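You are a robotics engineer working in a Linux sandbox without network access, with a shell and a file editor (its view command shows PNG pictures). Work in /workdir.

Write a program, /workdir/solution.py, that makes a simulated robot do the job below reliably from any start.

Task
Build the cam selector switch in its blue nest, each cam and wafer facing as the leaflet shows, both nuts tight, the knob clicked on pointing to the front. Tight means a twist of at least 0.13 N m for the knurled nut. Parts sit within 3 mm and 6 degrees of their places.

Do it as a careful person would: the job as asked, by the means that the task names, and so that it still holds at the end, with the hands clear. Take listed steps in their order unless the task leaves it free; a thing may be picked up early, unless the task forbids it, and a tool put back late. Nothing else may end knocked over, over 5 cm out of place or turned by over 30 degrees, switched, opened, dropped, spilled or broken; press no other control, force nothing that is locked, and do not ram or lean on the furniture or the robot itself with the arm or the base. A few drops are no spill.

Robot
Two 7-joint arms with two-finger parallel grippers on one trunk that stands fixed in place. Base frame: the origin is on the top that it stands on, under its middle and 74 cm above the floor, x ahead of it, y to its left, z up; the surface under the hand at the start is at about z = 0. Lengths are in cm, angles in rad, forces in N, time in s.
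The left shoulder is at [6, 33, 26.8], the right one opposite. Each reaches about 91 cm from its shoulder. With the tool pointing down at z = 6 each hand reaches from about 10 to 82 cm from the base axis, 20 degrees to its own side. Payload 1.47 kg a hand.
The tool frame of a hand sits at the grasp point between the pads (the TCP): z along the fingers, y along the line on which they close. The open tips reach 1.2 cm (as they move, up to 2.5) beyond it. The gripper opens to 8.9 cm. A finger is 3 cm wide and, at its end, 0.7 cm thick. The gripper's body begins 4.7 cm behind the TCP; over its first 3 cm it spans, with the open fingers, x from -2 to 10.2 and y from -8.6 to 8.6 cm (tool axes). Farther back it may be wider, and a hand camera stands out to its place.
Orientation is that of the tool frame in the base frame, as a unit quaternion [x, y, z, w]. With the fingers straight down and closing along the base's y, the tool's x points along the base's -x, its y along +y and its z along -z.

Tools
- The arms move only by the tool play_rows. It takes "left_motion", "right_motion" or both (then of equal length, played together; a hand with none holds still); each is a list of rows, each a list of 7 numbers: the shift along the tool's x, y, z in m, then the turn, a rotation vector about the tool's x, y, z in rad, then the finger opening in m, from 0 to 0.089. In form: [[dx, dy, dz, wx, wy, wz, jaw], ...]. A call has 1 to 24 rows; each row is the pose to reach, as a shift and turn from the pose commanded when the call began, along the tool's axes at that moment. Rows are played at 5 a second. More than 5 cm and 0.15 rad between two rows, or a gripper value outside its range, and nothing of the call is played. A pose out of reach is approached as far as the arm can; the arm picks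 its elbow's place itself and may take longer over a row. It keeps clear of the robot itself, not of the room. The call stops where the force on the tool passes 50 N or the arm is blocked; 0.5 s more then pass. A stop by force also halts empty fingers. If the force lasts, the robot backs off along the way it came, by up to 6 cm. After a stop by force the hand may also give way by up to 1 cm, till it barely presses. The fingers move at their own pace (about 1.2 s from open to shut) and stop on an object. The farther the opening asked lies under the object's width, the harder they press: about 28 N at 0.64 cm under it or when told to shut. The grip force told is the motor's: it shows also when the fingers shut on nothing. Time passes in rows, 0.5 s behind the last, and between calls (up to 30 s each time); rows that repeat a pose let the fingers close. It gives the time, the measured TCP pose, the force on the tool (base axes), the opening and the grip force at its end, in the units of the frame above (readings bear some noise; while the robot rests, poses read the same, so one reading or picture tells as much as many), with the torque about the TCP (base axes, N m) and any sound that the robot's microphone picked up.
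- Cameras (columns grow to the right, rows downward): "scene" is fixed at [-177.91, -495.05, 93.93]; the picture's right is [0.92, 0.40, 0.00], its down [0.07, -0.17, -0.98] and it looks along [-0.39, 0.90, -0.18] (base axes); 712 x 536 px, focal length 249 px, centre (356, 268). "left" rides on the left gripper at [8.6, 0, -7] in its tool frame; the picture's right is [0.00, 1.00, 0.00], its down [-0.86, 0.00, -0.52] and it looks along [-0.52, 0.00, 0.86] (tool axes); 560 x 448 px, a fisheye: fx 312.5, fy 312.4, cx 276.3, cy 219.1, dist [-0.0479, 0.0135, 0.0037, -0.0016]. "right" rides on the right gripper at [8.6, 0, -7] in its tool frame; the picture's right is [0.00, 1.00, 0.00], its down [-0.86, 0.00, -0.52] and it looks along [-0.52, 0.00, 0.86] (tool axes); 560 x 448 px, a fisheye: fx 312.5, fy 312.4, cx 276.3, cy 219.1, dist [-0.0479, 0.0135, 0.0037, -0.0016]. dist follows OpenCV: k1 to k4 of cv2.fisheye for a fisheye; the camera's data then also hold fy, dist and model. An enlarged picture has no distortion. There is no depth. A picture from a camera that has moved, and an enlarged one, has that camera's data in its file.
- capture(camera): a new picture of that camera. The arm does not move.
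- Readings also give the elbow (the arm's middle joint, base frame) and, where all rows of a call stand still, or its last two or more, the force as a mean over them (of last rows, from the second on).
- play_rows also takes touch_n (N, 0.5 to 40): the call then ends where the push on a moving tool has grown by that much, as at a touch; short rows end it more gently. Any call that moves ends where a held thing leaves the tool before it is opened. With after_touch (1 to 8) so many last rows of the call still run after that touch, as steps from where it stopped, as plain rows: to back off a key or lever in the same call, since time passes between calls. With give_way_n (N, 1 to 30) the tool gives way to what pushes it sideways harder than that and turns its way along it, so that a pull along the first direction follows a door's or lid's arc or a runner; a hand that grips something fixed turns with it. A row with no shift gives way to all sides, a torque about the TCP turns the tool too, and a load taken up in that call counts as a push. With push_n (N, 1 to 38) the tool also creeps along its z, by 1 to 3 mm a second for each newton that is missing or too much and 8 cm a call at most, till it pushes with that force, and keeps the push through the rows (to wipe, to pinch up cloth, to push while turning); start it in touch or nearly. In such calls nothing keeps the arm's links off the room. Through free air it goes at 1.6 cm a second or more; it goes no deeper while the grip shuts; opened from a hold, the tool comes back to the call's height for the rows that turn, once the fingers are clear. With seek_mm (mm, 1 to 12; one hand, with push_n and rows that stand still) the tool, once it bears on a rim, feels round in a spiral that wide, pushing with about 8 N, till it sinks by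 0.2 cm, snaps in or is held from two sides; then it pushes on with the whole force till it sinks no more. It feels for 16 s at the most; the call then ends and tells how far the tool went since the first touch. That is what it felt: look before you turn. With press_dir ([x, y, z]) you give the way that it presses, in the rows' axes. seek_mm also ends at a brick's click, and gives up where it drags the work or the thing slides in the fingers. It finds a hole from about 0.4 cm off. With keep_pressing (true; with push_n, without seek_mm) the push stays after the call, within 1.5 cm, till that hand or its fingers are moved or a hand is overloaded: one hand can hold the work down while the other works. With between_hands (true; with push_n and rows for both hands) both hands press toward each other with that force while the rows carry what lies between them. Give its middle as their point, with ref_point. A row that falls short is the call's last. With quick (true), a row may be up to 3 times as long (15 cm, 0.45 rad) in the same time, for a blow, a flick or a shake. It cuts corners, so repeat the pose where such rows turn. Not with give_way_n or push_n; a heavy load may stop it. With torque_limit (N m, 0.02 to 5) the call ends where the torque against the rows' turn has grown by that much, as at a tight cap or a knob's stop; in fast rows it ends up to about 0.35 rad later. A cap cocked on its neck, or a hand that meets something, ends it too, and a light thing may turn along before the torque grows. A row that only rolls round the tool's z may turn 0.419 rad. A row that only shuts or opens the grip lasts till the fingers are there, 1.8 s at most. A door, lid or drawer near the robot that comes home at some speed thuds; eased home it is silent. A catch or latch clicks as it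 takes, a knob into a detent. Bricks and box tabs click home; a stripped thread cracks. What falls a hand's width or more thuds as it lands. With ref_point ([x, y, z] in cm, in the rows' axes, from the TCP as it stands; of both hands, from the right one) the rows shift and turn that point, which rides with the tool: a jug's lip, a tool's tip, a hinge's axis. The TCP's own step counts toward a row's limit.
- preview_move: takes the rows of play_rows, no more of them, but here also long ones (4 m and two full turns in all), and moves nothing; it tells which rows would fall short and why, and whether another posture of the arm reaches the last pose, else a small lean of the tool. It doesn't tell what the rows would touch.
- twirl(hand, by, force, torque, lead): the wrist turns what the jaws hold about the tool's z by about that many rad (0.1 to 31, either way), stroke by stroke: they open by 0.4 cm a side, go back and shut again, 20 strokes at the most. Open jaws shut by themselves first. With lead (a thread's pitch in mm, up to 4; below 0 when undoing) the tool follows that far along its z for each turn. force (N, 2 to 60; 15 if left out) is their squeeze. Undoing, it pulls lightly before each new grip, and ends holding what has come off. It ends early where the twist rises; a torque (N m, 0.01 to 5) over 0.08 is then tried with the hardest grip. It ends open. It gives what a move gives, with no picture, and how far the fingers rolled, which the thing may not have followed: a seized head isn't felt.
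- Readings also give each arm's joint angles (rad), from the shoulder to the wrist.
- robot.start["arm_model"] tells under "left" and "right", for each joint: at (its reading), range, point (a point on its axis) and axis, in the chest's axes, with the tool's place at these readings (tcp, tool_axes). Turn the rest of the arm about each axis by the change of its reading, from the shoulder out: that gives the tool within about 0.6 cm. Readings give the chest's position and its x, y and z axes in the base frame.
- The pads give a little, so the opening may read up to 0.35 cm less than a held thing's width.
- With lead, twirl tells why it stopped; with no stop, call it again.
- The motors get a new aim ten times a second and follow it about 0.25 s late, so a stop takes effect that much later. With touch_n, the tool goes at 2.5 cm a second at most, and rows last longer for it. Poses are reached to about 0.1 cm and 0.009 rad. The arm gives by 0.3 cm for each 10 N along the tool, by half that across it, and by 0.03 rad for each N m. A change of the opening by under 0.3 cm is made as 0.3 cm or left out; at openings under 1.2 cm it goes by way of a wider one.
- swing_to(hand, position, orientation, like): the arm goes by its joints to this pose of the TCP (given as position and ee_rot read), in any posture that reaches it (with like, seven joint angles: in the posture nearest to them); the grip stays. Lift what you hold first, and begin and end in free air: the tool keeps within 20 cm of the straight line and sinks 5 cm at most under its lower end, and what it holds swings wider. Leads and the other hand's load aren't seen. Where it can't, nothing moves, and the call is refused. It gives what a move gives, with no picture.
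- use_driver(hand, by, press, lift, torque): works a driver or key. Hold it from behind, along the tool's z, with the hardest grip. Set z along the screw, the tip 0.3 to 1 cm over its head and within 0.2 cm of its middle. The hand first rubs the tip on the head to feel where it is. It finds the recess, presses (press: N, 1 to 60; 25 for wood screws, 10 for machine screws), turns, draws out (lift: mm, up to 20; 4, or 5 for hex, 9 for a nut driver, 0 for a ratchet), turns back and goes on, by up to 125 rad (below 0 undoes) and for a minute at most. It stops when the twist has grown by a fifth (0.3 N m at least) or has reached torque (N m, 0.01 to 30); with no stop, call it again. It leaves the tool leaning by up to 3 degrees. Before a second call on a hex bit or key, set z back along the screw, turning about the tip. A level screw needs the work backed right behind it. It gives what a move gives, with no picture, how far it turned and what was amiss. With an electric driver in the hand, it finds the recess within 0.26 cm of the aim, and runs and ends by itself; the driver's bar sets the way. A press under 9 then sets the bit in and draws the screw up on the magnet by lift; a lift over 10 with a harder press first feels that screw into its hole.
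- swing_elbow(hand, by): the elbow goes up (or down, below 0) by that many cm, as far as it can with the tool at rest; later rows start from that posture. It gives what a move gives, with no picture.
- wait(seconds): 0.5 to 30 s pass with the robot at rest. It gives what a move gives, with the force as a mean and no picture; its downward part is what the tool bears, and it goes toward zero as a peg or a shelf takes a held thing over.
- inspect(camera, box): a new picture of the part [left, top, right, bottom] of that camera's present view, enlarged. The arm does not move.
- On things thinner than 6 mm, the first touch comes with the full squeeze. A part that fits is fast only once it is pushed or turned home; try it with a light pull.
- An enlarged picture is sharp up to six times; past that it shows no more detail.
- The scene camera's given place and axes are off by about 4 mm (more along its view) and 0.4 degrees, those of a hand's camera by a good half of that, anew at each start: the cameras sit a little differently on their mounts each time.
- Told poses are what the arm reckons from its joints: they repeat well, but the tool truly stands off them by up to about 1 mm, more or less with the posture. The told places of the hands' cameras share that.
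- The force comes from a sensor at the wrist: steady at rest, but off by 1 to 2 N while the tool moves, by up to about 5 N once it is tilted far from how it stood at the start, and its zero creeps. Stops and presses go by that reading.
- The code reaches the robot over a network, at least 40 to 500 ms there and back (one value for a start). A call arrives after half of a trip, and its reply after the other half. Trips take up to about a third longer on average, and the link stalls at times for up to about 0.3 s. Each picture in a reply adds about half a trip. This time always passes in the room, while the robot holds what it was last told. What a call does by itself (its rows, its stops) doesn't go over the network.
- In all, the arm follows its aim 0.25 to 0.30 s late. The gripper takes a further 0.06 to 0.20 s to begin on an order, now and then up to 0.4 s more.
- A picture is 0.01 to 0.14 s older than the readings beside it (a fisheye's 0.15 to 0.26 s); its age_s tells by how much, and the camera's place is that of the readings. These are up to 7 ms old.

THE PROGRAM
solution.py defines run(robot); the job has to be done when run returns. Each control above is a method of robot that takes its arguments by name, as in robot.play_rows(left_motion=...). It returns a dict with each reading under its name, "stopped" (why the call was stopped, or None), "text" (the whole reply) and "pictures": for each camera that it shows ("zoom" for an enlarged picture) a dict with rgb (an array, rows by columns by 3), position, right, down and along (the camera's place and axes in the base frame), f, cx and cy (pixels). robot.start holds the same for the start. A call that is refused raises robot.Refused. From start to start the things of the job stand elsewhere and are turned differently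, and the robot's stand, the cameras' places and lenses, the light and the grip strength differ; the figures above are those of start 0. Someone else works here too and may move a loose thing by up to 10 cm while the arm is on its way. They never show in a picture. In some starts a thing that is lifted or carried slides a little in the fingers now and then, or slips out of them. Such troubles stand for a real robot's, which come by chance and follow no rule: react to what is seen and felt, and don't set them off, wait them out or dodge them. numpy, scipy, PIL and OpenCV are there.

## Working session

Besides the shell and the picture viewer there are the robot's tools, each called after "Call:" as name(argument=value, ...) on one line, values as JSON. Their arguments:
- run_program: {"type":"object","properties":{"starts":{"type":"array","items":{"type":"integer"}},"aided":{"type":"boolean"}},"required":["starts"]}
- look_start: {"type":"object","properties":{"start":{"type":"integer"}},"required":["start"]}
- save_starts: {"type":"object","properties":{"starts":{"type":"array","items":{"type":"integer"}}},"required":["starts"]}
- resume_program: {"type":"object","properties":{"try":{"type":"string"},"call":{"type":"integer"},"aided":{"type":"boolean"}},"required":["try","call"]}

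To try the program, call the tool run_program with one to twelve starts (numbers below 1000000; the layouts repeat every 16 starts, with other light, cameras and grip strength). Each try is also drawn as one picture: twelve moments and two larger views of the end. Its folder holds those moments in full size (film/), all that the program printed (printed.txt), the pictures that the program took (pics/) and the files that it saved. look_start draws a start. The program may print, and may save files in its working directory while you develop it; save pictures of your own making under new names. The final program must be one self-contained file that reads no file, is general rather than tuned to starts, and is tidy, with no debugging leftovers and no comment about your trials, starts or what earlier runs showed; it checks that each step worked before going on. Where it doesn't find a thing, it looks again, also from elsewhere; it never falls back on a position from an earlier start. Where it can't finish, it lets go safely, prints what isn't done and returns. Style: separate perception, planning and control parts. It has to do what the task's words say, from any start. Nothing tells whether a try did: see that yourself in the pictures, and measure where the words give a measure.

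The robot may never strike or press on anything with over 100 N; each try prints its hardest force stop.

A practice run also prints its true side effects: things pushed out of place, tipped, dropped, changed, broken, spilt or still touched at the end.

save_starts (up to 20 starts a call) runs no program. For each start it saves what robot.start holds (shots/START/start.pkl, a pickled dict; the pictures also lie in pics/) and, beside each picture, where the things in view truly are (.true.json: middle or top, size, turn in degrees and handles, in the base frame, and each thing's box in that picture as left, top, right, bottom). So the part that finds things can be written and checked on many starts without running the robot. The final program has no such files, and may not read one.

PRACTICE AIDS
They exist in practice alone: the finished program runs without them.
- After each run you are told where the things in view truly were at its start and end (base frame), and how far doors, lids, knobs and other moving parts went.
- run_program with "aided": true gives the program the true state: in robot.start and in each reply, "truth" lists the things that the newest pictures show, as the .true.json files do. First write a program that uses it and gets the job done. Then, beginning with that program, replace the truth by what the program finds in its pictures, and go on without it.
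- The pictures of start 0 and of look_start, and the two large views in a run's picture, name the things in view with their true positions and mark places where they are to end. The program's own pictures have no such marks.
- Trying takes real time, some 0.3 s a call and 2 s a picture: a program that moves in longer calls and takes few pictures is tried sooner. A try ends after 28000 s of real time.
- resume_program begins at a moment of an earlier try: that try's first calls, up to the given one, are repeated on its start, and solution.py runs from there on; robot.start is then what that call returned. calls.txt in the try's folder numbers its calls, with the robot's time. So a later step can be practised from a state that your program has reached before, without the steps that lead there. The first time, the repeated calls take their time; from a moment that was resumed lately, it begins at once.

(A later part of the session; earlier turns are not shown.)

```bash
cd /workdir; cat dev/src/30_kin.py dev/src/32_plan.py
```

```text
# ======================================================================================
# Planning
# ======================================================================================


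class Kinematics:
    """One arm with its elbow up and its wrist unflipped: a ball shoulder, an offset elbow and an offset wrist."""

    UPPER, FORE, HAND = np.array([5.25, 0, 29.3]), np.array([-7.75, 0, 34.25]), np.array([-7.6, 0, 24.68])
    FLANGE = np.diag([-1.0, -1.0, 1.0])
    # Balls that cover the hand, as x, y, z in the tool frame and a radius.
    BALLS = np.array([(0, 0, 0, 1.0), (0, 4, -7, 4.8), (0, -4, -7, 4.8), (8.6, 0, -7, 2.8), (0, 0, -16, 5.0),
                      (0, 0, -24.7, 5.5)])

    def __init__(self, start, hand):
        model = start["arm_model"][hand]
        self.shoulder = np.add(start["chest position"], model["point"][0])
        self.limits = np.array(model["range"])
        sense = np.sign(model["axis"][0][2])
        self.senses = np.array([sense, 1, sense, 1, sense, 1, sense])
        x, y, z = self.shoulder
        # The robot itself, with the other arm parked, as upright capsules: x, y, bottom, top and radius.
        self.body = np.array([(x, y, 0, z, 6), (x, y, z, z, 10), (0, 0, 0, 6, 5.5), (-3, 0, 0, 70, 3.5),
                              (x, -y, 0, z, 6), (x, -y, z, z, 14.5), (x, -y, z, z + 15, 10)])

    def forward(self, joints):
        """Elbows, wrists and tool poses for rows of joint angles."""
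        angles = np.atleast_2d(joints) * self.senses
        turns = [rot_z(angles[:, 0])]
        for i in range(1, 7):
            turns.append(turns[-1] @ (rot_y if i % 2 else rot_z)(angles[:, i]))
        elbows = self.shoulder + turns[2] @ self.UPPER
        wrists = elbows + turns[3] @ self.FORE
        tools = np.tile(np.eye(4), (len(angles), 1, 1))
        tools[:, :3, :3], tools[:, :3, 3] = turns[6] @ self.FLANGE, wrists + turns[5] @ self.HAND
        return elbows, wrists, tools

    def tool_at(self, joints):
        return self.forward(joints)[2][0]

    def clearance(self, joints):
        """How far the hand and the forearm stay from the rest of the robot, for rows of joint angles."""
        elbows, wrists, tools = self.forward(joints)
        hand = np.einsum("nij,kj->nki", tools[:, :3, :3], self.BALLS[:, :3]) + tools[:, None, :3, 3]
        balls = np.concatenate([hand, np.stack([wrists, (2 * wrists + elbows) / 3], 1)], 1)[:, :, None]
        across = np.linalg.norm(balls[..., :2] - self.body[:, :2], axis=-1)
        beyond = balls[..., 2] - np.clip(balls[..., 2], self.body[:, 2], self.body[:, 3])
        return (np.hypot(across, beyond) - self.body[:, 4] - np.r_[self.BALLS[:, 3], 5.5, 5.5][:, None]).min((1, 2))

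    def foot_room(self, tool, opening):
        """How far the hand, coming in along its axis, stays out of the zones that the robot keeps round its pillars."""
        x, y, _ = self.shoulder
        feet = np.array([(x + 1.6 * i, y * j, 6.9) for i in SIDES for j in SIDES])
        tips = [(0.53 * i, (opening / 2 + 0.1) * j, tip_reach(opening) - 1.54 - back)
                for i in SIDES for j in SIDES for back in range(7)]
        return min(np.linalg.norm(apply(tool, tips)[:, None] - feet, axis=2).min() - 8.46,
                   np.linalg.norm((apply(tool, (0, 0, -12)) - feet)[:, :2], axis=1).min() - 12.1)

    def postures(self, tool):
        """The postures that reach the tool pose, for a grid of angles of the last joint."""
        roll = np.linspace(-3.0, 3.0, 121)
        hand = tool[:3, :3] @ self.FLANGE @ rot_z(-roll)
        span = tool[:3, 3] - hand @ self.HAND - self.shoulder
        upper, fore = np.linalg.norm(self.UPPER), np.linalg.norm(self.FORE)
        cosine = ((span ** 2).sum(1) - upper ** 2 - fore ** 2) / (2 * upper * fore)
        elbow = (np.arccos(np.clip(cosine, -1, 1)) + np.arctan2(self.UPPER[0], self.UPPER[2])
                 - np.arctan2(self.FORE[0], self.FORE[2]))
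        in_fore, in_hand = rot_y(-elbow) @ self.UPPER + self.FORE, np.einsum("nji,nj->ni", hand, span)
        sine = -in_hand[:, 1] / in_fore[:, 0]
        turn = np.arcsin(np.clip(sine, -1, 1))
        bend = wrap(np.arctan2(in_fore[:, 0] * np.cos(turn), in_fore[:, 2]) - np.arctan2(in_hand[:, 0], in_hand[:, 2]))
        ball = hand @ rot_y(-bend) @ rot_z(-turn) @ rot_y(-elbow)
        solved = (np.abs(cosine) < 1) & (np.abs(sine) < 0.97) & (bend > -0.2)
        found = np.vstack([np.c_[np.arctan2(s * ball[:, 1, 2], s * ball[:, 0, 2]),
                                 s * np.arccos(np.clip(ball[:, 2, 2], -1, 1)),
                                 np.arctan2(s * ball[:, 2, 1], -s * ball[:, 2, 0]),
                                 elbow, turn, bend, roll][solved] for s in SIDES]) * self.senses
        return found[(self.margins(found).min(1) > 0.04) & (np.abs(found[:, [0, 2]]).max(1) < 2.6)]

    def margins(self, joints):
        return np.minimum(joints - self.limits[:, 0], self.limits[:, 1] - joints)

    def strain(self, joints):
        """How awkward postures are: joints near their ends, a stretched or swung elbow, little room to the body."""
        wanted = np.array([0.5, 0.3, 0.5, 0.25, 0.3, 0.3, 0.4])
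        cramped = (np.maximum(1 - self.margins(joints) / wanted, 0) ** 2).sum(1)
        elbows, wrists, _ = self.forward(joints)
        sideways = unit(np.cross(wrists - self.shoulder, (0, 0, 1)))
        swung = ((elbows - self.shoulder) * sideways).sum(1) / 10
        low = np.maximum(38 - elbows[:, 2], 0) / 5
        stretched = np.maximum(1.15 - joints[:, 3], 0) / 0.2
        wound = (joints[:, 0] ** 2 + joints[:, 2] ** 2) / 8
        room = self.clearance(joints)
        close = np.maximum(2 - room, 0) ** 2 + 100 * (room < -0.2)
        return 8 * cramped + swung ** 2 + low ** 2 + stretched ** 2 + wound + 1.5 * close

    def site_postures(self, tools, near):
        """Postures for the first tool pose from which the others follow smoothly, with costs; the best come first."""
        first = last = self.postures(tools[0])
        if not len(first):
            return []
        cost = self.strain(first)
        for tool in tools[1:]:
            following = self.postures(tool)
            if not len(following):
                return []
            last = following[np.linalg.norm(last[:, None] - following, axis=2).argmin(1)]
            cost = np.maximum(cost, self.strain(last)) + 100 * (np.abs(last - first).max(1) > 1.1)
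        cost = cost + 0.1 * np.abs(first - near).sum(1)
        chosen = []
        for i in np.argsort(cost):
            if cost[i] < 16 and all(np.abs(first[i] - other).max() > 0.6 for _, other in chosen):
                chosen.append((cost[i], first[i]))
        return chosen[:3]

    def raised_posture(self, azimuth, roll=0.0, reach=0.0):
        """The hand upright and high over the bench, at that bearing from the shoulder."""
        return np.array([azimuth * self.senses[0], reach - 0.45, 0, 2.3 - reach, 0, np.pi - 1.85, roll])

    def azimuth(self, joints):
        x, y, _ = self.forward(joints)[1][0] - self.shoulder
        return np.arctan2(y, x)


class Router:
    """Finds ways to a posture on which the hand and its load, given by their outline, stay clear."""

    FLOOR = 3.2                # the least height at which anything passes over the bench

    def __init__(self, kinematics, outline, things):
        self.kinematics, self.outline = kinematics, outline
        self.leaflets = [thing for thing in things if thing.kind == "leaflet"]
        # What can be passed over, as upright cylinders: x, y, radius and top.
        self.humps = np.reshape([(*thing.pose[:2, 3], thing.shape.radius + 2,
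                                  apply(thing.pose, thing.shape.corners)[:, 2].max() + 1.4)
                                 for thing in things if thing.kind not in TALL], (-1, 4))
        self.refused = []      # swings, as start and end, that the robot would not make

    def _headroom(self, tool):
        """How far the outline is above the least height at which it may pass that place."""
        points = apply(tool, self.outline)
        over = np.linalg.norm(points[:, None, :2] - self.humps[:, :2], axis=2) < self.humps[:, 2]
        return (points[:, 2] - (over * self.humps[:, 3]).max(1, initial=self.FLOOR)).min()

    def _meets_leaflet(self, points, margin):
        return any(thing.shape.distance(apply(inverse(thing.pose), points)).min() < margin for thing in self.leaflets)

    def low_ways(self, start, end, first, last):
        """Ways from the first tool pose to the last, as low as may be; the shortest and lowest come first.

        The load stays level on them, and turns the way round that it would in a swing between the two postures.
        """
        swing = [first, *self.kinematics.forward(np.linspace(start, end, 24))[2], last]
        yaws = np.unwrap([yaw_of(tool @ DOWN) for tool in swing])
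        turn, chord = yaws[-1] - yaws[0], last[:3, 3] - first[:3, 3]
        tilt = untwist(inverse(first) @ level(yaw=-turn) @ last) * (0, 0, 0, 1, 1, 1)
        aside = unit(np.cross(chord, (0, 0, 1)))
        rated = []
        for bulge, pace in itertools.product((0, 4, -4, 8, -8, 13, -13), (1, 0.5, 2)):
            way = [frame(first[:3, 3] + share * chord + bulge * np.sin(np.pi * share) * aside,
                         rot_z(turn * share ** pace) @ (first @ twist(share * tilt))[:3, :3])
                   for share in np.linspace(0, 1, 20)]
            heights = ndimage.maximum_filter1d([tool[2, 3] - self._headroom(tool) for tool in way], 3)
            way = [raised(tool, height - tool[2, 3]) for tool, height in zip(way, heights)] + [last]
            legs = np.linalg.norm(np.diff([tool[:3, 3] for tool in way], axis=0), axis=1)
            rated.append((legs @ (1 + heights / 10) + (pace != 1), way))
        for _, way in sorted(rated, key=lambda pair: pair[0]):
            if (not self._meets_leaflet(np.vstack([apply(tool, self.outline) for tool in way]), 0.9)
                    and all(len(self.kinematics.postures(tool)) for tool in way[::2])):
                yield way

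    def _is_clear(self, start, end):
        if any(np.abs(start - a).max() < 0.25 and np.abs(end - b).max() < 0.05 for a, b in self.refused):
            return False
        joints = np.linspace(start, end, 24)
        _, wrists, tools = self.kinematics.forward(joints)
        path, room = tools[:, :3, 3], self.kinematics.clearance(joints)
        chord = path[-1] - path[0]
        nearest = path[0] + np.clip((path - path[0]) @ chord / (chord @ chord + 1e-9), 0, 1)[:, None] * chord
        return (np.linalg.norm(path - nearest, axis=1).max() < 17 and path[:, 2].min() > path[[0, -1], 2].min() - 3
                and room.min() > min(2.0, room[0], room[-1]) - 0.3 and not self._meets_leaflet(wrists, 8)
                and not self._meets_leaflet(np.vstack([apply(tool, self.outline) for tool in tools]), 1)
                and min(map(self._headroom, tools)) > 1)

    def route(self, start, end):
        """The postures to swing to, one after another, or None."""
        if self._is_clear(start, end):
            return [end]
        first, last = self.kinematics.azimuth(start), self.kinematics.azimuth(end)
        stops = [start, end] + [self.kinematics.raised_posture(azimuth, roll)
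                                for azimuth in (first, last, (first + last) / 2, 0.0)
                                for roll in (start[6], end[6], 0.0)]
        lengths = np.array([[1.5 + np.abs(a - b).max() + 0.2 * np.abs(a - b).sum() for b in stops] for a in stops])
        while True:
            distances, before = csgraph.dijkstra(lengths, indices=0, return_predecessors=True)
            if distances[1] > 999:
                return None
            chain = [1]
            while chain[0]:
                chain.insert(0, before[chain[0]])
            blocked = [(a, b) for a, b in zip(chain, chain[1:]) if not self._is_clear(stops[a], stops[b])]
            if not blocked:
                return [stops[i] for i in chain[1:]]
            lengths[tuple(np.transpose(blocked))] = 1000


@dataclass
class Step:
    """One picture of the leaflet: a part and its seat, in the frame of the nest (the base) or of the base."""
    name: str
    seat: np.ndarray
    turns: int = 1             # in how many yaws round the circle it may go on


PLATE_SEAT = DECK_TOP + 4 * LAYER
STEPS = [Step("base", level(z=NEST_TOP))]
for layer, (colour, lobe) in enumerate([("red", -0.5), ("yellow", 1.0), ("blue", 0.5), ("green", 0.0)]):
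    STEPS += [Step(f"{colour} cam", level(z=DECK_TOP + layer * LAYER, yaw=lobe * np.pi)),
              Step("wafer", level(z=DECK_TOP + layer * LAYER))]
STEPS += [Step("plate", level(z=PLATE_SEAT), 2),
          *[Step("nut", level(i * STUD_X, 0, PLATE_SEAT + PLATE_THICKNESS), 4) for i in SIDES],
          Step("knob", level(z=PLATE_SEAT + 1.56))]

# By kind: the highest and the lowest point over the seat's frame at which a part may catch on its way down,
# and how far above its seat it comes to rest by itself.
DESCENTS = {"base": (2.4, 2.4, 0), "cam": (SHAFT_TOP, SHAFT_TOP, 0), "wafer": (SHAFT_TOP, STUD_TOP, 0),
            "plate": (SHAFT_TOP, STUD_TOP, 0), "nut": (STUD_TOP, STUD_TOP, 0.55), "knob": (SHAFT_TOP, SHAFT_TOP, 0.1)}

TRANSIT = 20.0                 # the TCP's height between places


@dataclass(eq=False)
class Grasp:
    hold: np.ndarray           # the tool's pose in the part's frame
    width: float
    opening: float             # that of the fingers as they come in
    lean: float
    cost: float
    landing: np.ndarray        # the part's pose as it is let go over a spot on the bench

    @property
    def release(self):
        return min(max(self.width + 0.5, 1.6), WIDEST)


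# By kind, the grips: their yaws in degrees, the band of heights where the pads may bear, and a cost.
# At yaw 0 the fingers close along the part's y.
GRIPS = {"base": [((0,), SHAFT_TOP - 2.8, SHAFT_TOP - 0.3, 0), ((90,), STUD_TOP, SHAFT_TOP - 0.3, 3)],
         "cam": [((-30, -22.5, -7.5, 7.5, 22.5, 30), 0, CAM_HEIGHT, 0), ((90,), 0, CAM_HEIGHT, 4),
                 ((45, 60, 75, 105, 120, 135), 0, CAM_HEIGHT, 14)],
         "wafer": [((0,), 0, LAYER, 0), ((90,), 0, LAYER, 5)],
         "plate": [((0,), 0, 0.83, 0), ((75, 90, 105), PLATE_THICKNESS + 0.05, 1.42, 3)],
         "nut": [(range(0, 180, 30), 0.15, NUT_HEIGHT, 0)],
         "knob": [((81, 99), 0.4, KNOB_HEIGHT, 0), ((45, 63, 117, 135), 0.4, KNOB_HEIGHT, 0.6)]}


def grasps_across(shape, axes, floor, top, cost):
    """Grasps that close along y of these axes on a part: upright or leaning, in the middle of the pads or off it."""
    points = apply(inverse(axes), shape.cloud)
    across = points[(np.abs(points[:, 0]) < 1.5) & (points[:, 2] > floor), 1]
    width, middle = np.ptp(across), (across.min() + across.max()) / 2
    grasps = []
    for lean, shift, tips in itertools.product(np.arange(-5, 7) / 10, (0, 0.45, -0.45, 0.9, -0.9), (0.2, 0.4)):
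        height = floor + tips + 1.5 * abs(np.sin(lean)) - shift * np.sin(lean)
        if top - height > 0.3 and width < WIDEST - 0.5:
            hold = (axes @ level(0, middle, height) @ DOWN @ frame(rotation=rot_y(-lean))
                    @ level(-shift, 0, -tip_reach(width)))
            risk = 6 * max(0, 0.8 - (top - height)) + 2 * tips + 15 * abs(lean) + 3 * abs(shift)
            grasps.append(Grasp(hold, width, np.clip(width + 1.0, 2.0, WIDEST), lean, cost + risk, level()))
    return grasps


GRASPS = {kind: [grasp for yaws, *band in grips for yaw, half in itertools.product(yaws, (0, 180))
                 for grasp in grasps_across(SHAPES[kind], level(yaw=np.radians(yaw + half)), *band)]
          for kind, grips in GRIPS.items()}


def centred(hold, planned):
    """The tool's pose in a part's frame, once the closing fingers have drawn the part into their middle."""
    return hold @ level(y=hold[:3, 1] @ (planned[:3, 3] - hold[:3, 3]))


def backed(tool, distance):
    return tool @ level(z=-distance)


def above(tool):
    """The tool lifted straight to the height for travelling."""
    return raised(tool, max(0.0, TRANSIT - tool[2, 3]))


def at_transit(tool):
    """The tool drawn back along its own axis to the height for travelling."""
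    return backed(tool, max(0.0, TRANSIT - tool[2, 3]) / max(-tool[2, 2], 0.5))


class Room:
    """The space that the gripper takes as it comes in along its axis and closes or opens."""

    def __init__(self, width, opening):
        fingers = np.c_[finger_boxes(width), finger_boxes(opening)].reshape(-1, 2, 3, 2)
        others = np.reshape([PALM, CAMERA_BOX, WRIST_BOX], (-1, 3, 2))
        self.low = np.r_[fingers.min((1, 3)), others.min(2)]
        self.high = np.r_[fingers.max((1, 3)), others.max(2)]
        self.low[:, 2] = -22.0
        self.corners = np.array([corner for low, high in zip(self.low, self.high)
                                 for corner in itertools.product(*zip(low, high))])

    def _gaps(self, points):
        outside = np.maximum(self.low - points[:, None], points[:, None] - self.high)
        return (np.linalg.norm(np.maximum(outside, 0), axis=2) + np.minimum(outside.max(2), 0)).min(1)

    def _distance(self, tool, thing):
        gap = min(self._gaps(apply(inverse(tool) @ thing.pose, thing.shape.cloud)).min(),
                  thing.shape.distance(apply(inverse(thing.pose) @ tool, self.corners)).min())
        return gap - 1.0 * (thing.kind == "leaflet")

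    def nearest(self, tool, things):
        """The least distance to the bench and the things, and the thing at that distance."""
        rough = self._gaps(apply(inverse(tool), [apply(thing.pose, thing.shape.middle) for thing in things]))
        gaps = [(self._distance(tool, thing), thing) for thing, gap in zip(things, rough)
                if gap < thing.shape.extent + 1.5]
        return min(gaps + [(apply(tool, self.corners)[:, 2].min() + 0.25, None)], key=lambda gap: gap[0])


def release_height(room, tool, things):
    """How far above its pose the tool has to stay to let go clear of the things, and the gap it then has."""
    for lift in np.arange(0, 1.01, 0.1):
        gap = room.nearest(raised(tool, lift), things)[0]
        if gap > 0.12:
            return lift, gap
    return None, 0.0


def is_toppled(part):
    return tilt_of(part.pose) > 0.6


LANDING_TURNS = Rotation.from_euler("xy", np.mgrid[-1.3:1.31:0.1, -1.5:1.51:0.1].reshape(2, -1).T).as_matrix()


def with_landing(shape, grasp):
    """The grasp with the landing that brings the part nearest to upright without a long drop, and the cost of that."""
    tools = DOWN[:3, :3] @ LANDING_TURNS
    back = inverse(grasp.hold)
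    lowest = (tools[:, 2] @ apply(back, shape.corners).T).min(1)
    drops = np.maximum(lowest - (tools[:, 2] @ Room(grasp.width, grasp.release).corners.T).min(1) + 0.3, 0)
    tilts = np.arccos(np.clip(tools[:, 2] @ back[:3, 2], -1, 1))
    falls_back = np.pi / 2 + np.arctan2(shape.middle[2], shape.radius)
    costs = (25 * np.maximum(tilts, 0.5) + 80 * np.maximum(tilts - falls_back + 0.2, 0) + 14 * drops
             + 4 * np.arccos(-tools[:, 2, 2]))
    best = costs.argmin()
    pose = frame((0, 0, drops[best] - lowest[best]), tools[best]) @ back
    return replace(grasp, cost=grasp.cost + costs[best], landing=level(*-apply(pose, shape.middle)[:2]) @ pose)


def righting_grasps(part):
    """Grasps that roll a toppled part toward upright: by its two faces if it lies on its side, else by its flanks."""
    shape, up = part.shape, part.pose[2, :3]
    closings = [(rot_z(np.radians(yaw))[:, 1], cost) for yaws, _, _, cost in GRIPS[part.kind] for yaw in yaws]
    if abs(up[2]) < 0.6 and part.kind != "base":
        closings = [(UP, 0)]
    closings = [(side * closing, cost) for closing, cost in closings for side in SIDES if abs(closing @ up) < 0.6]
    grasps = []
    for closing, cost in closings:
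        across = unit(np.cross(closing, up))
        axes = frame(0.65 * shape.high * UP, np.c_[across, closing, np.cross(across, closing)])
        x, y, z = apply(inverse(axes), shape.cloud).T
        y, z = y[np.abs(x) < 1.5], z[np.abs(x) < 1.5]
        top = min(z[y > y.max() - 0.1].max(), z[y < y.min() + 0.1].max())
        for floor in {round(max(top - depth, z.min()), 1) for depth in (2.0, 1.5, 1.0)}:
            grasps += [with_landing(shape, grasp) for grasp in grasps_across(shape, axes, floor, top, cost)
                       if Room(grasp.opening, grasp.opening).nearest(part.pose @ grasp.hold, [part])[0] > 0.1]
    least = min((grasp.cost for grasp in grasps), default=0)
    return [replace(grasp, cost=grasp.cost - least) for grasp in grasps]


@dataclass
class Transfer:
    arm: object
    part: Thing
    grasp: Grasp
    target: np.ndarray
    cost: float


class Planner:
    """Chooses the arm, the grasp and the way for each move of a part."""

    def __init__(self, scene, arms):
        self.scene, self.arms = scene, arms
        self.failed = []       # (arm, tool pose) where an arm did not get on

    def site_cost(self, arm, tools, near, spins=False):
        """The cost of working at the last of the tool poses, and the posture for the first."""
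        cost = 0.0
        for other, tool in self.failed:
            if other is arm and apart(tool, tools[-1]) < 3:
                cost += 1.5 + 12 * (np.abs(tool - tools[-1])[:3, :3].max() < 0.08)
        for strain, posture in arm.kinematics.site_postures(tools, near):
            rolled = np.c_[np.tile(posture[:6], (13, 1)), np.linspace(-3, 3, 13)]
            if not spins or arm.kinematics.clearance(rolled).min() > 1:
                return cost + strain, posture
        return np.inf, None

    def _grasps(self, part, steepest):
        """The part's grasps, the cheapest first; at a pillar the fingers open wider to stay out of its zone."""
        found = []
        for grasp in righting_grasps(part) if is_toppled(part) else GRASPS[part.kind]:
            for opening in (grasp.opening, 6.0, 7.5, WIDEST):
                if opening >= grasp.opening and abs(grasp.lean) <= steepest:
                    room = self.arms[0].kinematics.foot_room(part.pose @ grasp.hold, opening)
                    cost = grasp.cost + 0.3 * (opening - grasp.opening) + 30 * max(0, 0.5 - room)
                    found += [replace(grasp, opening=opening, cost=cost)] * int(room > 0)
                    if room > 0.5:
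                        break
        return sorted(found, key=lambda grasp: grasp.cost)

    def transfer(self, part, targets, dearest=70.0, steepest=1.0, spins=False, ignored=()):
        """The best way to bring the part to one of the target poses, or None; spins asks for room to roll there."""
        others, best = self.scene.besides(part, *ignored), Transfer(None, part, None, None, dearest)
        for grasp in self._grasps(part, steepest):
            if grasp.cost > best.cost - 2:
                break
            pick = part.pose @ grasp.hold
            starts = [(arm, *self.site_cost(arm, [at_transit(pick), pick], arm.joints)) for arm in self.arms]
            starts = [(arm, grasp.cost + cost + 0.7 * arm.parked, posture) for arm, cost, posture in starts]
            if min(cost for _, cost, _ in starts) > best.cost - 1:
                continue
            gap = Room(grasp.width, grasp.opening).nearest(pick, others)[0]
            for target in targets @ grasp.landing if gap > 0.08 else ():
                place = target @ grasp.hold
                lift, last_gap = release_height(Room(grasp.width, grasp.release), place, others)
                for arm, cost, posture in starts if lift is not None else ():
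                    cost += 12 * (max(0, 0.4 - gap) + max(0, 0.4 - last_gap)) + 5 * lift
                    if cost < best.cost:
                        cost += self.site_cost(arm, [above(place), place], posture, spins)[0]
                    if cost < best.cost:
                        best = Transfer(arm, part, grasp, target, cost)
        return best if best.arm else None

    def free_places(self, part, near):
        """Poses for the part on open spots of the bench that both suit the arms and are near a pose."""
        points = at_height(np.mgrid[18:42:1.5, -48:48.1:1.5].reshape(2, -1).T, 0.1)
        berths = {"pillar": 15.5 - part.shape.radius, "pole": 4, "leaflet": 3, "base": 3}
        room = np.min([thing.shape.distance(apply(inverse(flattened(thing.pose)), points) * (1, 1, 0) + (0, 0, 0.1))
                       - berths.get(thing.kind, 0) for thing in self.scene.besides(part)], axis=0) - part.shape.radius
        cost = 10 * np.maximum(4 - room, 0) + np.linalg.norm(points[:, :2] - near[:2, 3], axis=1)
        places = []
        for _ in range(2):
            spot = points[cost.argmin()]
            places += [level(*spot[:2], 0, yaw_of(near) + k * np.pi / 4) for k in (0, 1, -1, 2, -2, 3, -3, 4)]
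            cost += 100 * (np.linalg.norm(points - spot, axis=1) < 10)
        return places

    def set_down_places(self, arm):
        """The poses in which the arm can set its load on the bench; the best come first."""
        rated = []
        for place in self.free_places(arm.load, arm.load_pose) @ arm.grasp.landing:
            tool = place @ arm.hold
            if Room(arm.grasp.width, arm.grasp.release).nearest(tool, self.scene.things)[0] > 0.1:
                rated.append((self.site_cost(arm, [above(tool), tool], arm.joints)[0], place))
        return [place for cost, place in sorted(rated, key=lambda pair: pair[0]) if cost < np.inf]

    def lying_on(self, part, target):
        """The loose things that take the room which the part needs at its target, or on its way down to it."""
        def gap(thing):
            points = apply(inverse(target) @ thing.pose, thing.shape.cloud)
            return min(part.shape.distance(np.minimum(points, (np.inf, np.inf, z))).min() for z in (0.1, np.inf))

        return [thing for thing in self.scene.loose if thing is not part and gap(thing) < 0.3]

    def relocation(self, part):
        """The transfer of the part to an open spot, or first that of a neighbour which keeps the fingers from it."""
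        places = self.free_places(part, part.pose)
        plan = self.transfer(part, places)
        unhindered = self.transfer(part, places, plan.cost - 8 if plan else 70.0, ignored=self.scene.loose)
        if unhindered:
            grasp = unhindered.grasp
            _, nearest = Room(grasp.width, grasp.opening).nearest(part.pose @ grasp.hold, self.scene.besides(part))
            if nearest in self.scene.loose:
                return self.transfer(nearest, self.free_places(nearest, nearest.pose)) or plan
        return plan
```

```bash
cd /workdir; cat dev/src/40_arm.py; sed -n 1,200p dev/src/50_job.py
```

```text
# ======================================================================================
# Control
# ======================================================================================


class Trouble(Exception):
    """A try at a step did not work; another one may."""


class Slip(Trouble):
    """A part got away from that arm; its pose is where it was last known."""

    def __init__(self, message, arm, part):
        super().__init__(f"the {part.name} {message}")
        self.arm, self.part = arm, part


class Lost(Exception):
    """The job cannot be finished."""


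class Arm:
    """Moves one arm and takes its camera's pictures."""

    def __init__(self, robot, hand, kinematics, scene):
        self.robot, self.hand, self.side = robot, hand, 1 if hand == "left" else -1
        self.kinematics, self.scene, self.partner = kinematics, scene, None
        self.lens = robot.start["pictures"][hand]
        self.correction = np.eye(4)        # the camera's true pose in its told one
        self.parked = self.heard_snap = False
        self.load = self.grasp = None      # the thing in the fingers, and how it was taken
        self.hold = None                   # the tool's pose in that thing's frame, as last measured
        self._read(robot.start)
        self.aim, self.jaw = self.tool, min(self.opening, WIDEST)

    @property
    def load_pose(self):
        return self.tool @ inverse(self.hold)

    def _read(self, reply):
        def own(name):
            return reply[f"{self.hand}_{name}"]

        self.tool = frame(own("position"), Rotation.from_quat(own("ee_rot")).as_matrix())
        self.joints, self.opening = np.array(own("joint angles")), own("finger_gap")
        self.force, self.moment = np.array(own("force")), np.array(own("moment"))
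        self.stopped = reply.get("stopped")
        sounds = [line for line in reply.get("text", "").splitlines() if line.startswith("heard")]
        self.heard_snap |= any("snap" in line or "click" in line for line in sounds)
        self.reply, self.sounds = reply, sounds  # DBG

    def _arrive(self, reply, goal):
        """Keeps the commanded pose as the reference for the next rows, unless the tool ended somewhere else."""
        self._read(reply)
        miss, give = untwist(inverse(goal) @ self.tool), 0.035 * np.linalg.norm(self.force)
        arrived = not self.stopped and np.linalg.norm(miss[:3]) < 0.6 + give and np.linalg.norm(miss[3:]) < 0.05
        log('    ', self.hand[0], 't %.1f' % self.reply['clock'], show(self.tool), 'miss', miss[:3], 'F', self.force, 'Mz', self.moment[2], 'gap', self.opening, self.stopped or ('' if arrived else 'NOT ARRIVED ' + self.reply['text'][:200].replace('\n', ' | ')), *self.sounds)  # DBG
        self.aim = goal if arrived else self.tool
        return arrived

    def _motion(self, rows):
        return {f"{self.hand}_motion": [[*map(float, np.r_[row[:3] / 100, row[3:]]), self.jaw / 100] for row in rows]}

    def _play(self, rows, **options):
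        try:
            reply = self.robot.play_rows(**self._motion(rows), **options)
        except self.robot.Refused as refusal:
            print('DBG refused', refusal)
            self.stopped = str(refusal)
            return False
        return self._arrive(reply, self.aim @ twist(rows[-1]))

    # ---- straight moves

    def follow(self, goals, step=3.0, rest=0, **options):
        """Goes through the poses, so many cm a row, and rests so many rows; tells whether it got to the last."""
        poses = [self.aim, *goals]
        legs = np.array([untwist(inverse(a) @ b) for a, b in zip(poses, goals)])
        lengths = np.maximum(np.linalg.norm(legs[:, :3], axis=1) / step, np.linalg.norm(legs[:, 3:], axis=1) / 0.13)
        marks = np.r_[0, np.cumsum(lengths + 1e-6)]
        places = np.interp(np.linspace(0, marks[-1], int(np.ceil(marks[-1])) + 1), marks, range(len(marks)))
        way = [poses[int(place)] @ twist(legs[int(place)] * (place % 1)) for place in places[1:-1]]
        way += [goals[-1]] * (1 + rest)
        return all(self._play([untwist(inverse(self.aim) @ pose) for pose in way[first:first + 24]], **options)
                   for first in range(0, len(way), 24))

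    def move(self, goal, step=3.0, rest=0, **options):
        return self.follow([goal], step, rest, **options)

    def rise(self, height=TRANSIT):
        """Draws the hand back along its axis to that height; straight up if it leans far."""
        climb, steepness = height - self.aim[2, 3], -self.aim[2, 2]
        if climb > 0.5:
            self.move(backed(self.aim, climb / steepness) if steepness > 0.8 else raised(self.aim, climb))

    def roll(self, angle, sink=0.0, **options):
        """Turns about the tool's axis while going so far along it."""
        count = max(1, int(np.ceil(abs(angle) / 0.4)))
        self._play([np.array([0, 0, sink, 0, 0, angle]) * (k + 1) / count for k in range(count)], **options)

    def roll_to(self, angle):
        """Turns till the last joint stands at that angle, counted about the tool's axis."""
        self.roll(angle - self.joints[6] * self.kinematics.senses[6])

    def set_jaw(self, opening):
        self.jaw = float(np.clip(opening, 0, WIDEST))
        self.move(self.aim, rest=1)

    def can_move(self, goals):
        """Whether straight moves through the goals stay in reach and clear of the robot itself."""
        rows = [untwist(inverse(self.aim) @ goal) for goal in goals]
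        for before, row in zip(rows, rows[1:]):
            if np.linalg.norm(row[3:] - before[3:]) > np.pi:
                row[3:] -= 2 * np.pi * unit(row[3:])
        text = self.robot.preview_move(**self._motion(rows))["text"]
        if "every row is in reach" not in text: log('     preview', text[:300])  # DBG
        return "every row is in reach" in text

    # ---- swings

    def _swing(self, posture, goal):
        try:
            reply = self.robot.swing_to(hand=self.hand, position=goal[:3, 3].tolist(), like=posture.tolist(),
                                        orientation=Rotation.from_matrix(goal[:3, :3]).as_quat().tolist())
        except self.robot.Refused:
            import sys; log('     swing refused', show(goal), self.joints, posture, str(sys.exc_info()[1])[:300])  # DBG
            return False
        log('     swing', posture, 'off', np.abs(posture - reply[self.hand + '_joint angles']).max().round(2))  # DBG
        return self._arrive(reply, goal)

    def _router(self):
        outline = Room(0, self.opening).corners
        if self.load:
            outline = np.r_[outline, apply(inverse(self.hold), self.load.shape.corners)]
        return Router(self.kinematics, outline, self.scene.things)

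    def _swing_to(self, posture, goal):
        """Goes by clear swings to the tool pose, in that posture; tells whether it got there."""
        router = self._router()
        self.parked, self.stopped = False, None
        for _ in range(10):
            start = self.joints
            route = router.route(start, posture)
            if route is None or self.stopped:
                log('     no route', start, posture, self.stopped)  # DBG
                break
            last = len(route) == 1
            if not self._swing(route[0], goal if last else self.kinematics.tool_at(route[0])):
                router.refused.append((start, route[0]))
            elif last:
                return True
        return False

    def travel(self, *goals):
        """Swings to the first pose, in a posture from which straight moves lead on through the others."""
        self.partner.park()
        self.rise()
        for _, posture in self.kinematics.site_postures(goals, self.joints):
            if self._swing_to(posture, goals[0]) and (len(goals) == 1 or self.can_move(goals[1:])):
                return True
            if self.stopped:
                break
        return False

    def carry(self, goal, onward):
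        """Takes the load to a tool pose from which it can go on; low over the bench, where a fall does no harm."""
        for _, posture in self.kinematics.site_postures([goal, onward], self.joints)[:2]:
            for way in self._router().low_ways(self.joints, posture, self.aim, goal):
                if self.can_move(way + [onward]):
                    return self.follow(way, step=2.5)
        print('DBG high carry', self.load.name)
        return self.travel(raised(goal, max(2.0, TRANSIT - goal[2, 3])), goal, onward) and self.move(goal)

    def park(self):
        """Takes the arm out to its side."""
        if not self.parked:
            self.rise()
            posture = self.kinematics.raised_posture(1.4 * self.side, reach=0.8)
            self.parked = self._swing_to(posture, self.kinematics.tool_at(posture))

    # ---- pictures

    def picture_from(self, data):
        return Picture(data, self.tool, self.opening, self.correction)

    def look(self):
        self.move(self.aim)
        return self.picture_from(self.robot.capture(camera=self.hand)["pictures"][self.hand])

    def zoom(self, points, border):
        """An enlarged picture of the square round these points."""
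        local = apply(inverse(self.tool @ CAMERA_MOUNT @ self.correction), points)
        pixels = lens_pixels(self.lens, local)
        size = np.array(self.lens["rgb"].shape[1::-1])
        half = np.ptp(pixels, axis=0).max() / 2 + border * self.lens["f"] / np.linalg.norm(local.mean(0))
        half = np.clip(half, 45, size.min() / 2 - 1)
        middle = np.clip((pixels.min(0) + pixels.max(0)) / 2, half, size - 1 - half)
        corners = [int(round(v)) for v in (*(middle - half), *(middle + half))]
        return self.picture_from(self.robot.inspect(camera=self.hand, box=corners)["pictures"]["zoom"])


class Scout:
    """Takes the cameras about to keep the scene up to date."""

    STATIONS = [(38, 47, np.pi), (24, 47, np.pi - 0.5), (24, 10, np.pi), (38, 16, 0.1)]
    SHIFTS = (0, 5, -5)

    def __init__(self, arms, scene):
        self.arms, self.scene = arms, scene
        self.bench_tint = np.median(tints(np.array([arm.lens["rgb"] for arm in arms], float)).reshape(-1, 3), axis=0)

    @property
    def idle_arm(self):
        """The arm that is over the bench."""
        return min(self.arms, key=lambda arm: arm.parked)

    def _survey(self, shift):
        """Pictures of the whole bench, each with the arm that took it."""
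        pictures = []
        for arm in sorted(self.arms, key=lambda arm: arm.parked):
            arm.jaw = WIDEST
            for x, y, yaw in self.STATIONS:
                if arm.travel(level(x - abs(shift), (y + shift) * arm.side, 31, yaw * arm.side) @ DOWN):
                    pictures.append((arm, arm.look()))
        return pictures

    @staticmethod
    def _viewpoint(arm, place, height, turn=0.0):
        """An upright tool pose over or near the place, where the hand has room; the camera looks inward."""
        shoulder = arm.kinematics.shoulder[:2]
        outward = np.array([np.clip(place[0, 3], 20, 42), place[1, 3]]) - shoulder
        spot = shoulder + unit(outward) * np.clip(np.linalg.norm(outward), 27, 60)
        return level(*spot, height, np.arctan2(outward[1], outward[0]) + np.pi + turn) @ DOWN

    def _calibrate(self, arm):
        """Finds how the camera sits on its mount, by rolling the hand over the nest."""
        nest = self.scene.named("nest")[0]
        high, low = (self._viewpoint(arm, nest.pose, height) for height in (TRANSIT, STUD_TOP + 1.7))
        if not arm.travel(high, low):
            return False
        views = []
        for height, rolls in ((high[2, 3], (0, -1.6, 1.6)), (low[2, 3], (1.6, -1.6))):
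            arm.move(raised(arm.aim, height - arm.aim[2, 3]))
            views.append([])
            for roll in rolls:
                arm.roll_to(roll)
                arm.move(arm.aim)
                views[-1].append(arm.zoom(apply(nest.pose, nest.shape.corners), 0.8))
        correction, fit = fit_camera(*views, nest.pose)
        log('calibrated', arm.hand, untwist(correction), show(fit.pose), fit.share)  # DBG
        if fit.share > 0.7:
            arm.correction, nest.pose = correction, fit.pose
        return fit.share > 0.7

    def prepare(self):
        """Finds the nest and the leaflet, calibrates both cameras, and finds the parts."""
        pictures = [(arm, arm.picture_from(arm.lens)) for arm in self.arms]
        for arm in self.arms:
            arm.rise(30)
        for shift in self.SHIFTS:
            pictures += self._survey(shift)
            if self.scene.find_furniture([picture for _, picture in pictures]):
                break
        else:
            raise Trouble("the nest or the leaflet was not found")
        for arm in sorted(self.arms, key=lambda arm: arm.parked):
            if not (self._calibrate(arm) or self._calibrate(arm)):
                raise Trouble(f"the {arm.hand} camera could not be calibrated")
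        for arm, picture in pictures:
            picture.pose = picture.told @ arm.correction
        self.scene.find_parts([picture for _, picture in pictures])
        for k, (_, p) in enumerate(pictures): keep(p, 'survey%d' % k)  # DBG

    def _examine(self, name, spot, reach):
        """Looks at a spot from three sides for a missing part that may lie any way up; adds it to the scene."""
        kind, centre = CATALOGUE[name][0], spot[:3, 3]
        others, pictures = bodies(self.scene.things, spot, 15), []
        unease = {arm: abs(apart(frame(arm.kinematics.shoulder), spot) - 40) + 8 * arm.parked for arm in self.arms}
        for arm in sorted(unease, key=unease.get):
            for turn in (0, 2.1, -2.1, 1.0, -1.0):
                if len(pictures) < 3 and arm.travel(self._viewpoint(arm, spot, TRANSIT, turn) @ level(x=4)):
                    arm.jaw = WIDEST
                    arm.move(arm.aim)
                    picture = arm.zoom(centre[None], reach[0] + SHAPES[kind].extent)
                    pictures += [picture] * bool(picture.shows(centre[None])[0])
        pose = search_pose(pictures, kind, centre, np.array(reach), others) if len(pictures) > 1 else None
        log('  examined', name, show(spot), reach, len(pictures), '->', pose is not None and (show(pose), apply(pose, SHAPES[kind].middle), np.degrees(tilt_of(pose))))  # DBG
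        if pose is not None:
            part = Thing(name, kind, pose)
            part.name = name_by_tint(kind, tint_of(pictures, part, others) - self.bench_tint)[0]
            print('DBG found', part.name, apply(pose, SHAPES[kind].middle), 'tilt %.0f' % np.degrees(tilt_of(pose)))
            if len(self.scene.named(part.name)) < CATALOGUE[part.name][1]:
                self.scene.loose.append(part)

    def _likely_spots(self, name, pictures, area, place):
        """Brings the scene up to date; returns spots where the missing part may lie, the likeliest first."""
        upright = [thing for thing in self.scene.find_parts(pictures, area) if thing.name == name]
        self.scene.loose = [thing for thing in self.scene.loose if thing not in upright]
        spots = [level(*apply(thing.pose, thing.shape.middle)[:2]) for thing in upright]
        odd = odd_spots(pictures, area, self.scene.things, name)
        log('  spots', [show(s) for s in spots], [('%.2f' % a, show(s)) for a, s in odd])  # DBG
        for p in pictures: snap('around', p, bodies(self.scene.loose))  # DBG
        odd = [spot for _, spot in sorted(odd, key=lambda pair: -pair[0] / (20 + apart(pair[1], place)))]
        return spots + [spot for spot in odd if all(apart(spot, other) > 1.5 for other in spots)][:3]

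    def _hiding_places(self, arm, name, place):
        """Spots with their reach, one after another: round the place, on the nest, then all over the bench."""
        shape = SHAPES[CATALOGUE[name][0]]
        height, reach = max(1.5, 0.7 * shape.middle[2]), (1.5 + shape.extent / 2,) * 2 + (2.0,)
        arm.rise()
        arm.jaw = WIDEST
        pictures = [arm.look()]
        pictures += [arm.look() for turn in (0.9, -0.9) if arm.travel(self._viewpoint(arm, place, 27, turn))]
        x, y = place[:2, 3]
        for spot in self._likely_spots(name, pictures, (x - 18, x + 18, y - 18, y + 18), place):
            yield raised(spot, height), reach
        nest = self.scene.named("nest")[0].pose
        for shift in self.SHIFTS:
            if apart(place, nest) < 15 or shift:
                yield raised(nest, 5.5), (6.5, 6.5, 4.5)
            for spot in self._likely_spots(name, [picture for _, picture in self._survey(shift)], BENCH, place):
                yield raised(spot, height), reach

    def search(self, arm, name, place):
        """Searches till one more part of that name is known; tells whether that is so."""
        wanted = len(self.scene.named(name)) + 1
        for spot, reach in self._hiding_places(arm, name, place):
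            self._examine(name, spot, reach)
            if len(self.scene.named(name)) >= wanted:
                return True
        return False

    def find_again(self, arm, part):
        """Forgets where the part was, and searches for it from there."""
        self.scene.loose = [thing for thing in self.scene.loose if thing is not part]
        self.search(arm, part.name, part.pose)


class Handler:
    """Picks parts up, keeps track of them in the fingers, and sets them down."""

    def __init__(self, scene, planner, scout):
        self.scene, self.planner, self.scout = scene, planner, scout

    def _close_look(self, arm, part, grasp):
        """Measures the part from just above it; returns the tool's pose for the grasp."""
        others = self.scene.besides(part)
        arm.move(backed(part.pose @ grasp.hold, 3.5), rest=1)
        picture = arm.zoom(apply(part.pose, part.shape.corners), 1.0)
        fit = fit_lying([picture], part, bodies(others, part.pose, 12))
        log('  lying', show(fit.pose), 'share %.2f' % fit.share); snap('pick', picture, [(part.shape, fit.pose)])  # DBG
        if fit.share < 0.72:
            raise Slip("is not where it was seen", arm, part)
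        turned, part.pose = np.linalg.norm(untwist(inverse(part.pose) @ fit.pose)[3:]), fit.pose
        tool = part.pose @ grasp.hold
        if turned > 0.4 or Room(grasp.width, grasp.opening).nearest(tool, others)[0] < 0:
            raise Trouble(f"the {part.name} needs another grasp")
        if not arm.can_move([tool]):
            self.planner.failed.append((arm, tool))
            raise Trouble(f"the {arm.hand} arm does not get down to the {part.name}")
        return tool

    def pick(self, plan):
        arm, part, grasp = plan.arm, plan.part, plan.grasp
        log('PICK', part.name, arm.hand, show(part.pose), 'hold', show(grasp.hold @ DOWN), 'lean', grasp.lean, 'cost %.1f' % plan.cost)  # DBG
        tool = part.pose @ grasp.hold
        arm.rise()
        arm.set_jaw(grasp.opening)
        if not arm.travel(at_transit(tool), tool):
            self.planner.failed.append((arm, tool))
            raise Trouble(f"the {arm.hand} arm did not get to the {part.name}")
        tool = self._close_look(arm, part, grasp)
        arrived = arm.move(backed(tool, 2.5)) and arm.move(tool, step=0.3, touch_n=5)
        if arrived:
            arm.set_jaw(0)
        if not arrived or not 0.7 * grasp.width - 0.1 < arm.opening < grasp.width + 0.25:
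            self.planner.failed.append((arm, tool))
            arm.set_jaw(grasp.opening)
            raise Slip("did not come between the fingers", arm, part)
        arm.load, arm.grasp, arm.hold = part, grasp, centred(inverse(part.pose) @ arm.tool, grasp.hold)
        self.scene.loose.remove(part)
        back = -unit(arm.aim[:3, 2] * (1, 1, 0))
        lifts = [frame(out * back + (0, 0, up)) @ arm.aim for out, up in ((0, 3.0), (2, 3.0), (4, 2.5), (5, 1.5))]
        arm.move(next((lift for lift in lifts if arm.can_move([lift])), backed(arm.aim, 3.5)), step=0.75)
        self.check_load(arm)

    @staticmethod
    def check_load(arm):
        if "left the tool" in (arm.stopped or ""):
            arm.move(arm.aim, rest=8)
        if arm.opening < 0.4 * arm.grasp.width:
            part, arm.load.pose, arm.load = arm.load, arm.load_pose, None
            print('DBG slipped', part.name, show(arm.tool), 't %.0f' % arm.reply['clock'])
            raise Slip("slipped out of the fingers", arm, part)

    def measure_load(self, arm, picture):
        """Finds how the part sits in the fingers; tells whether it was seen there."""
        fit = fit_held(picture, arm.load, arm.hold, bodies(self.scene.built))
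        log('  held', 'share %.2f' % fit.share, 'change', untwist(arm.hold @ inverse(picture.tool) @ fit.pose))  # DBG
        if np.abs(untwist(arm.hold @ inverse(picture.tool) @ fit.pose) / [.2, .2, .2, .05, .05, .05]).max() > 1: log('DBG slid', arm.load.name, untwist(arm.hold @ inverse(picture.tool) @ fit.pose), '%.2f' % fit.share)
        if fit.share > 0.6:
```

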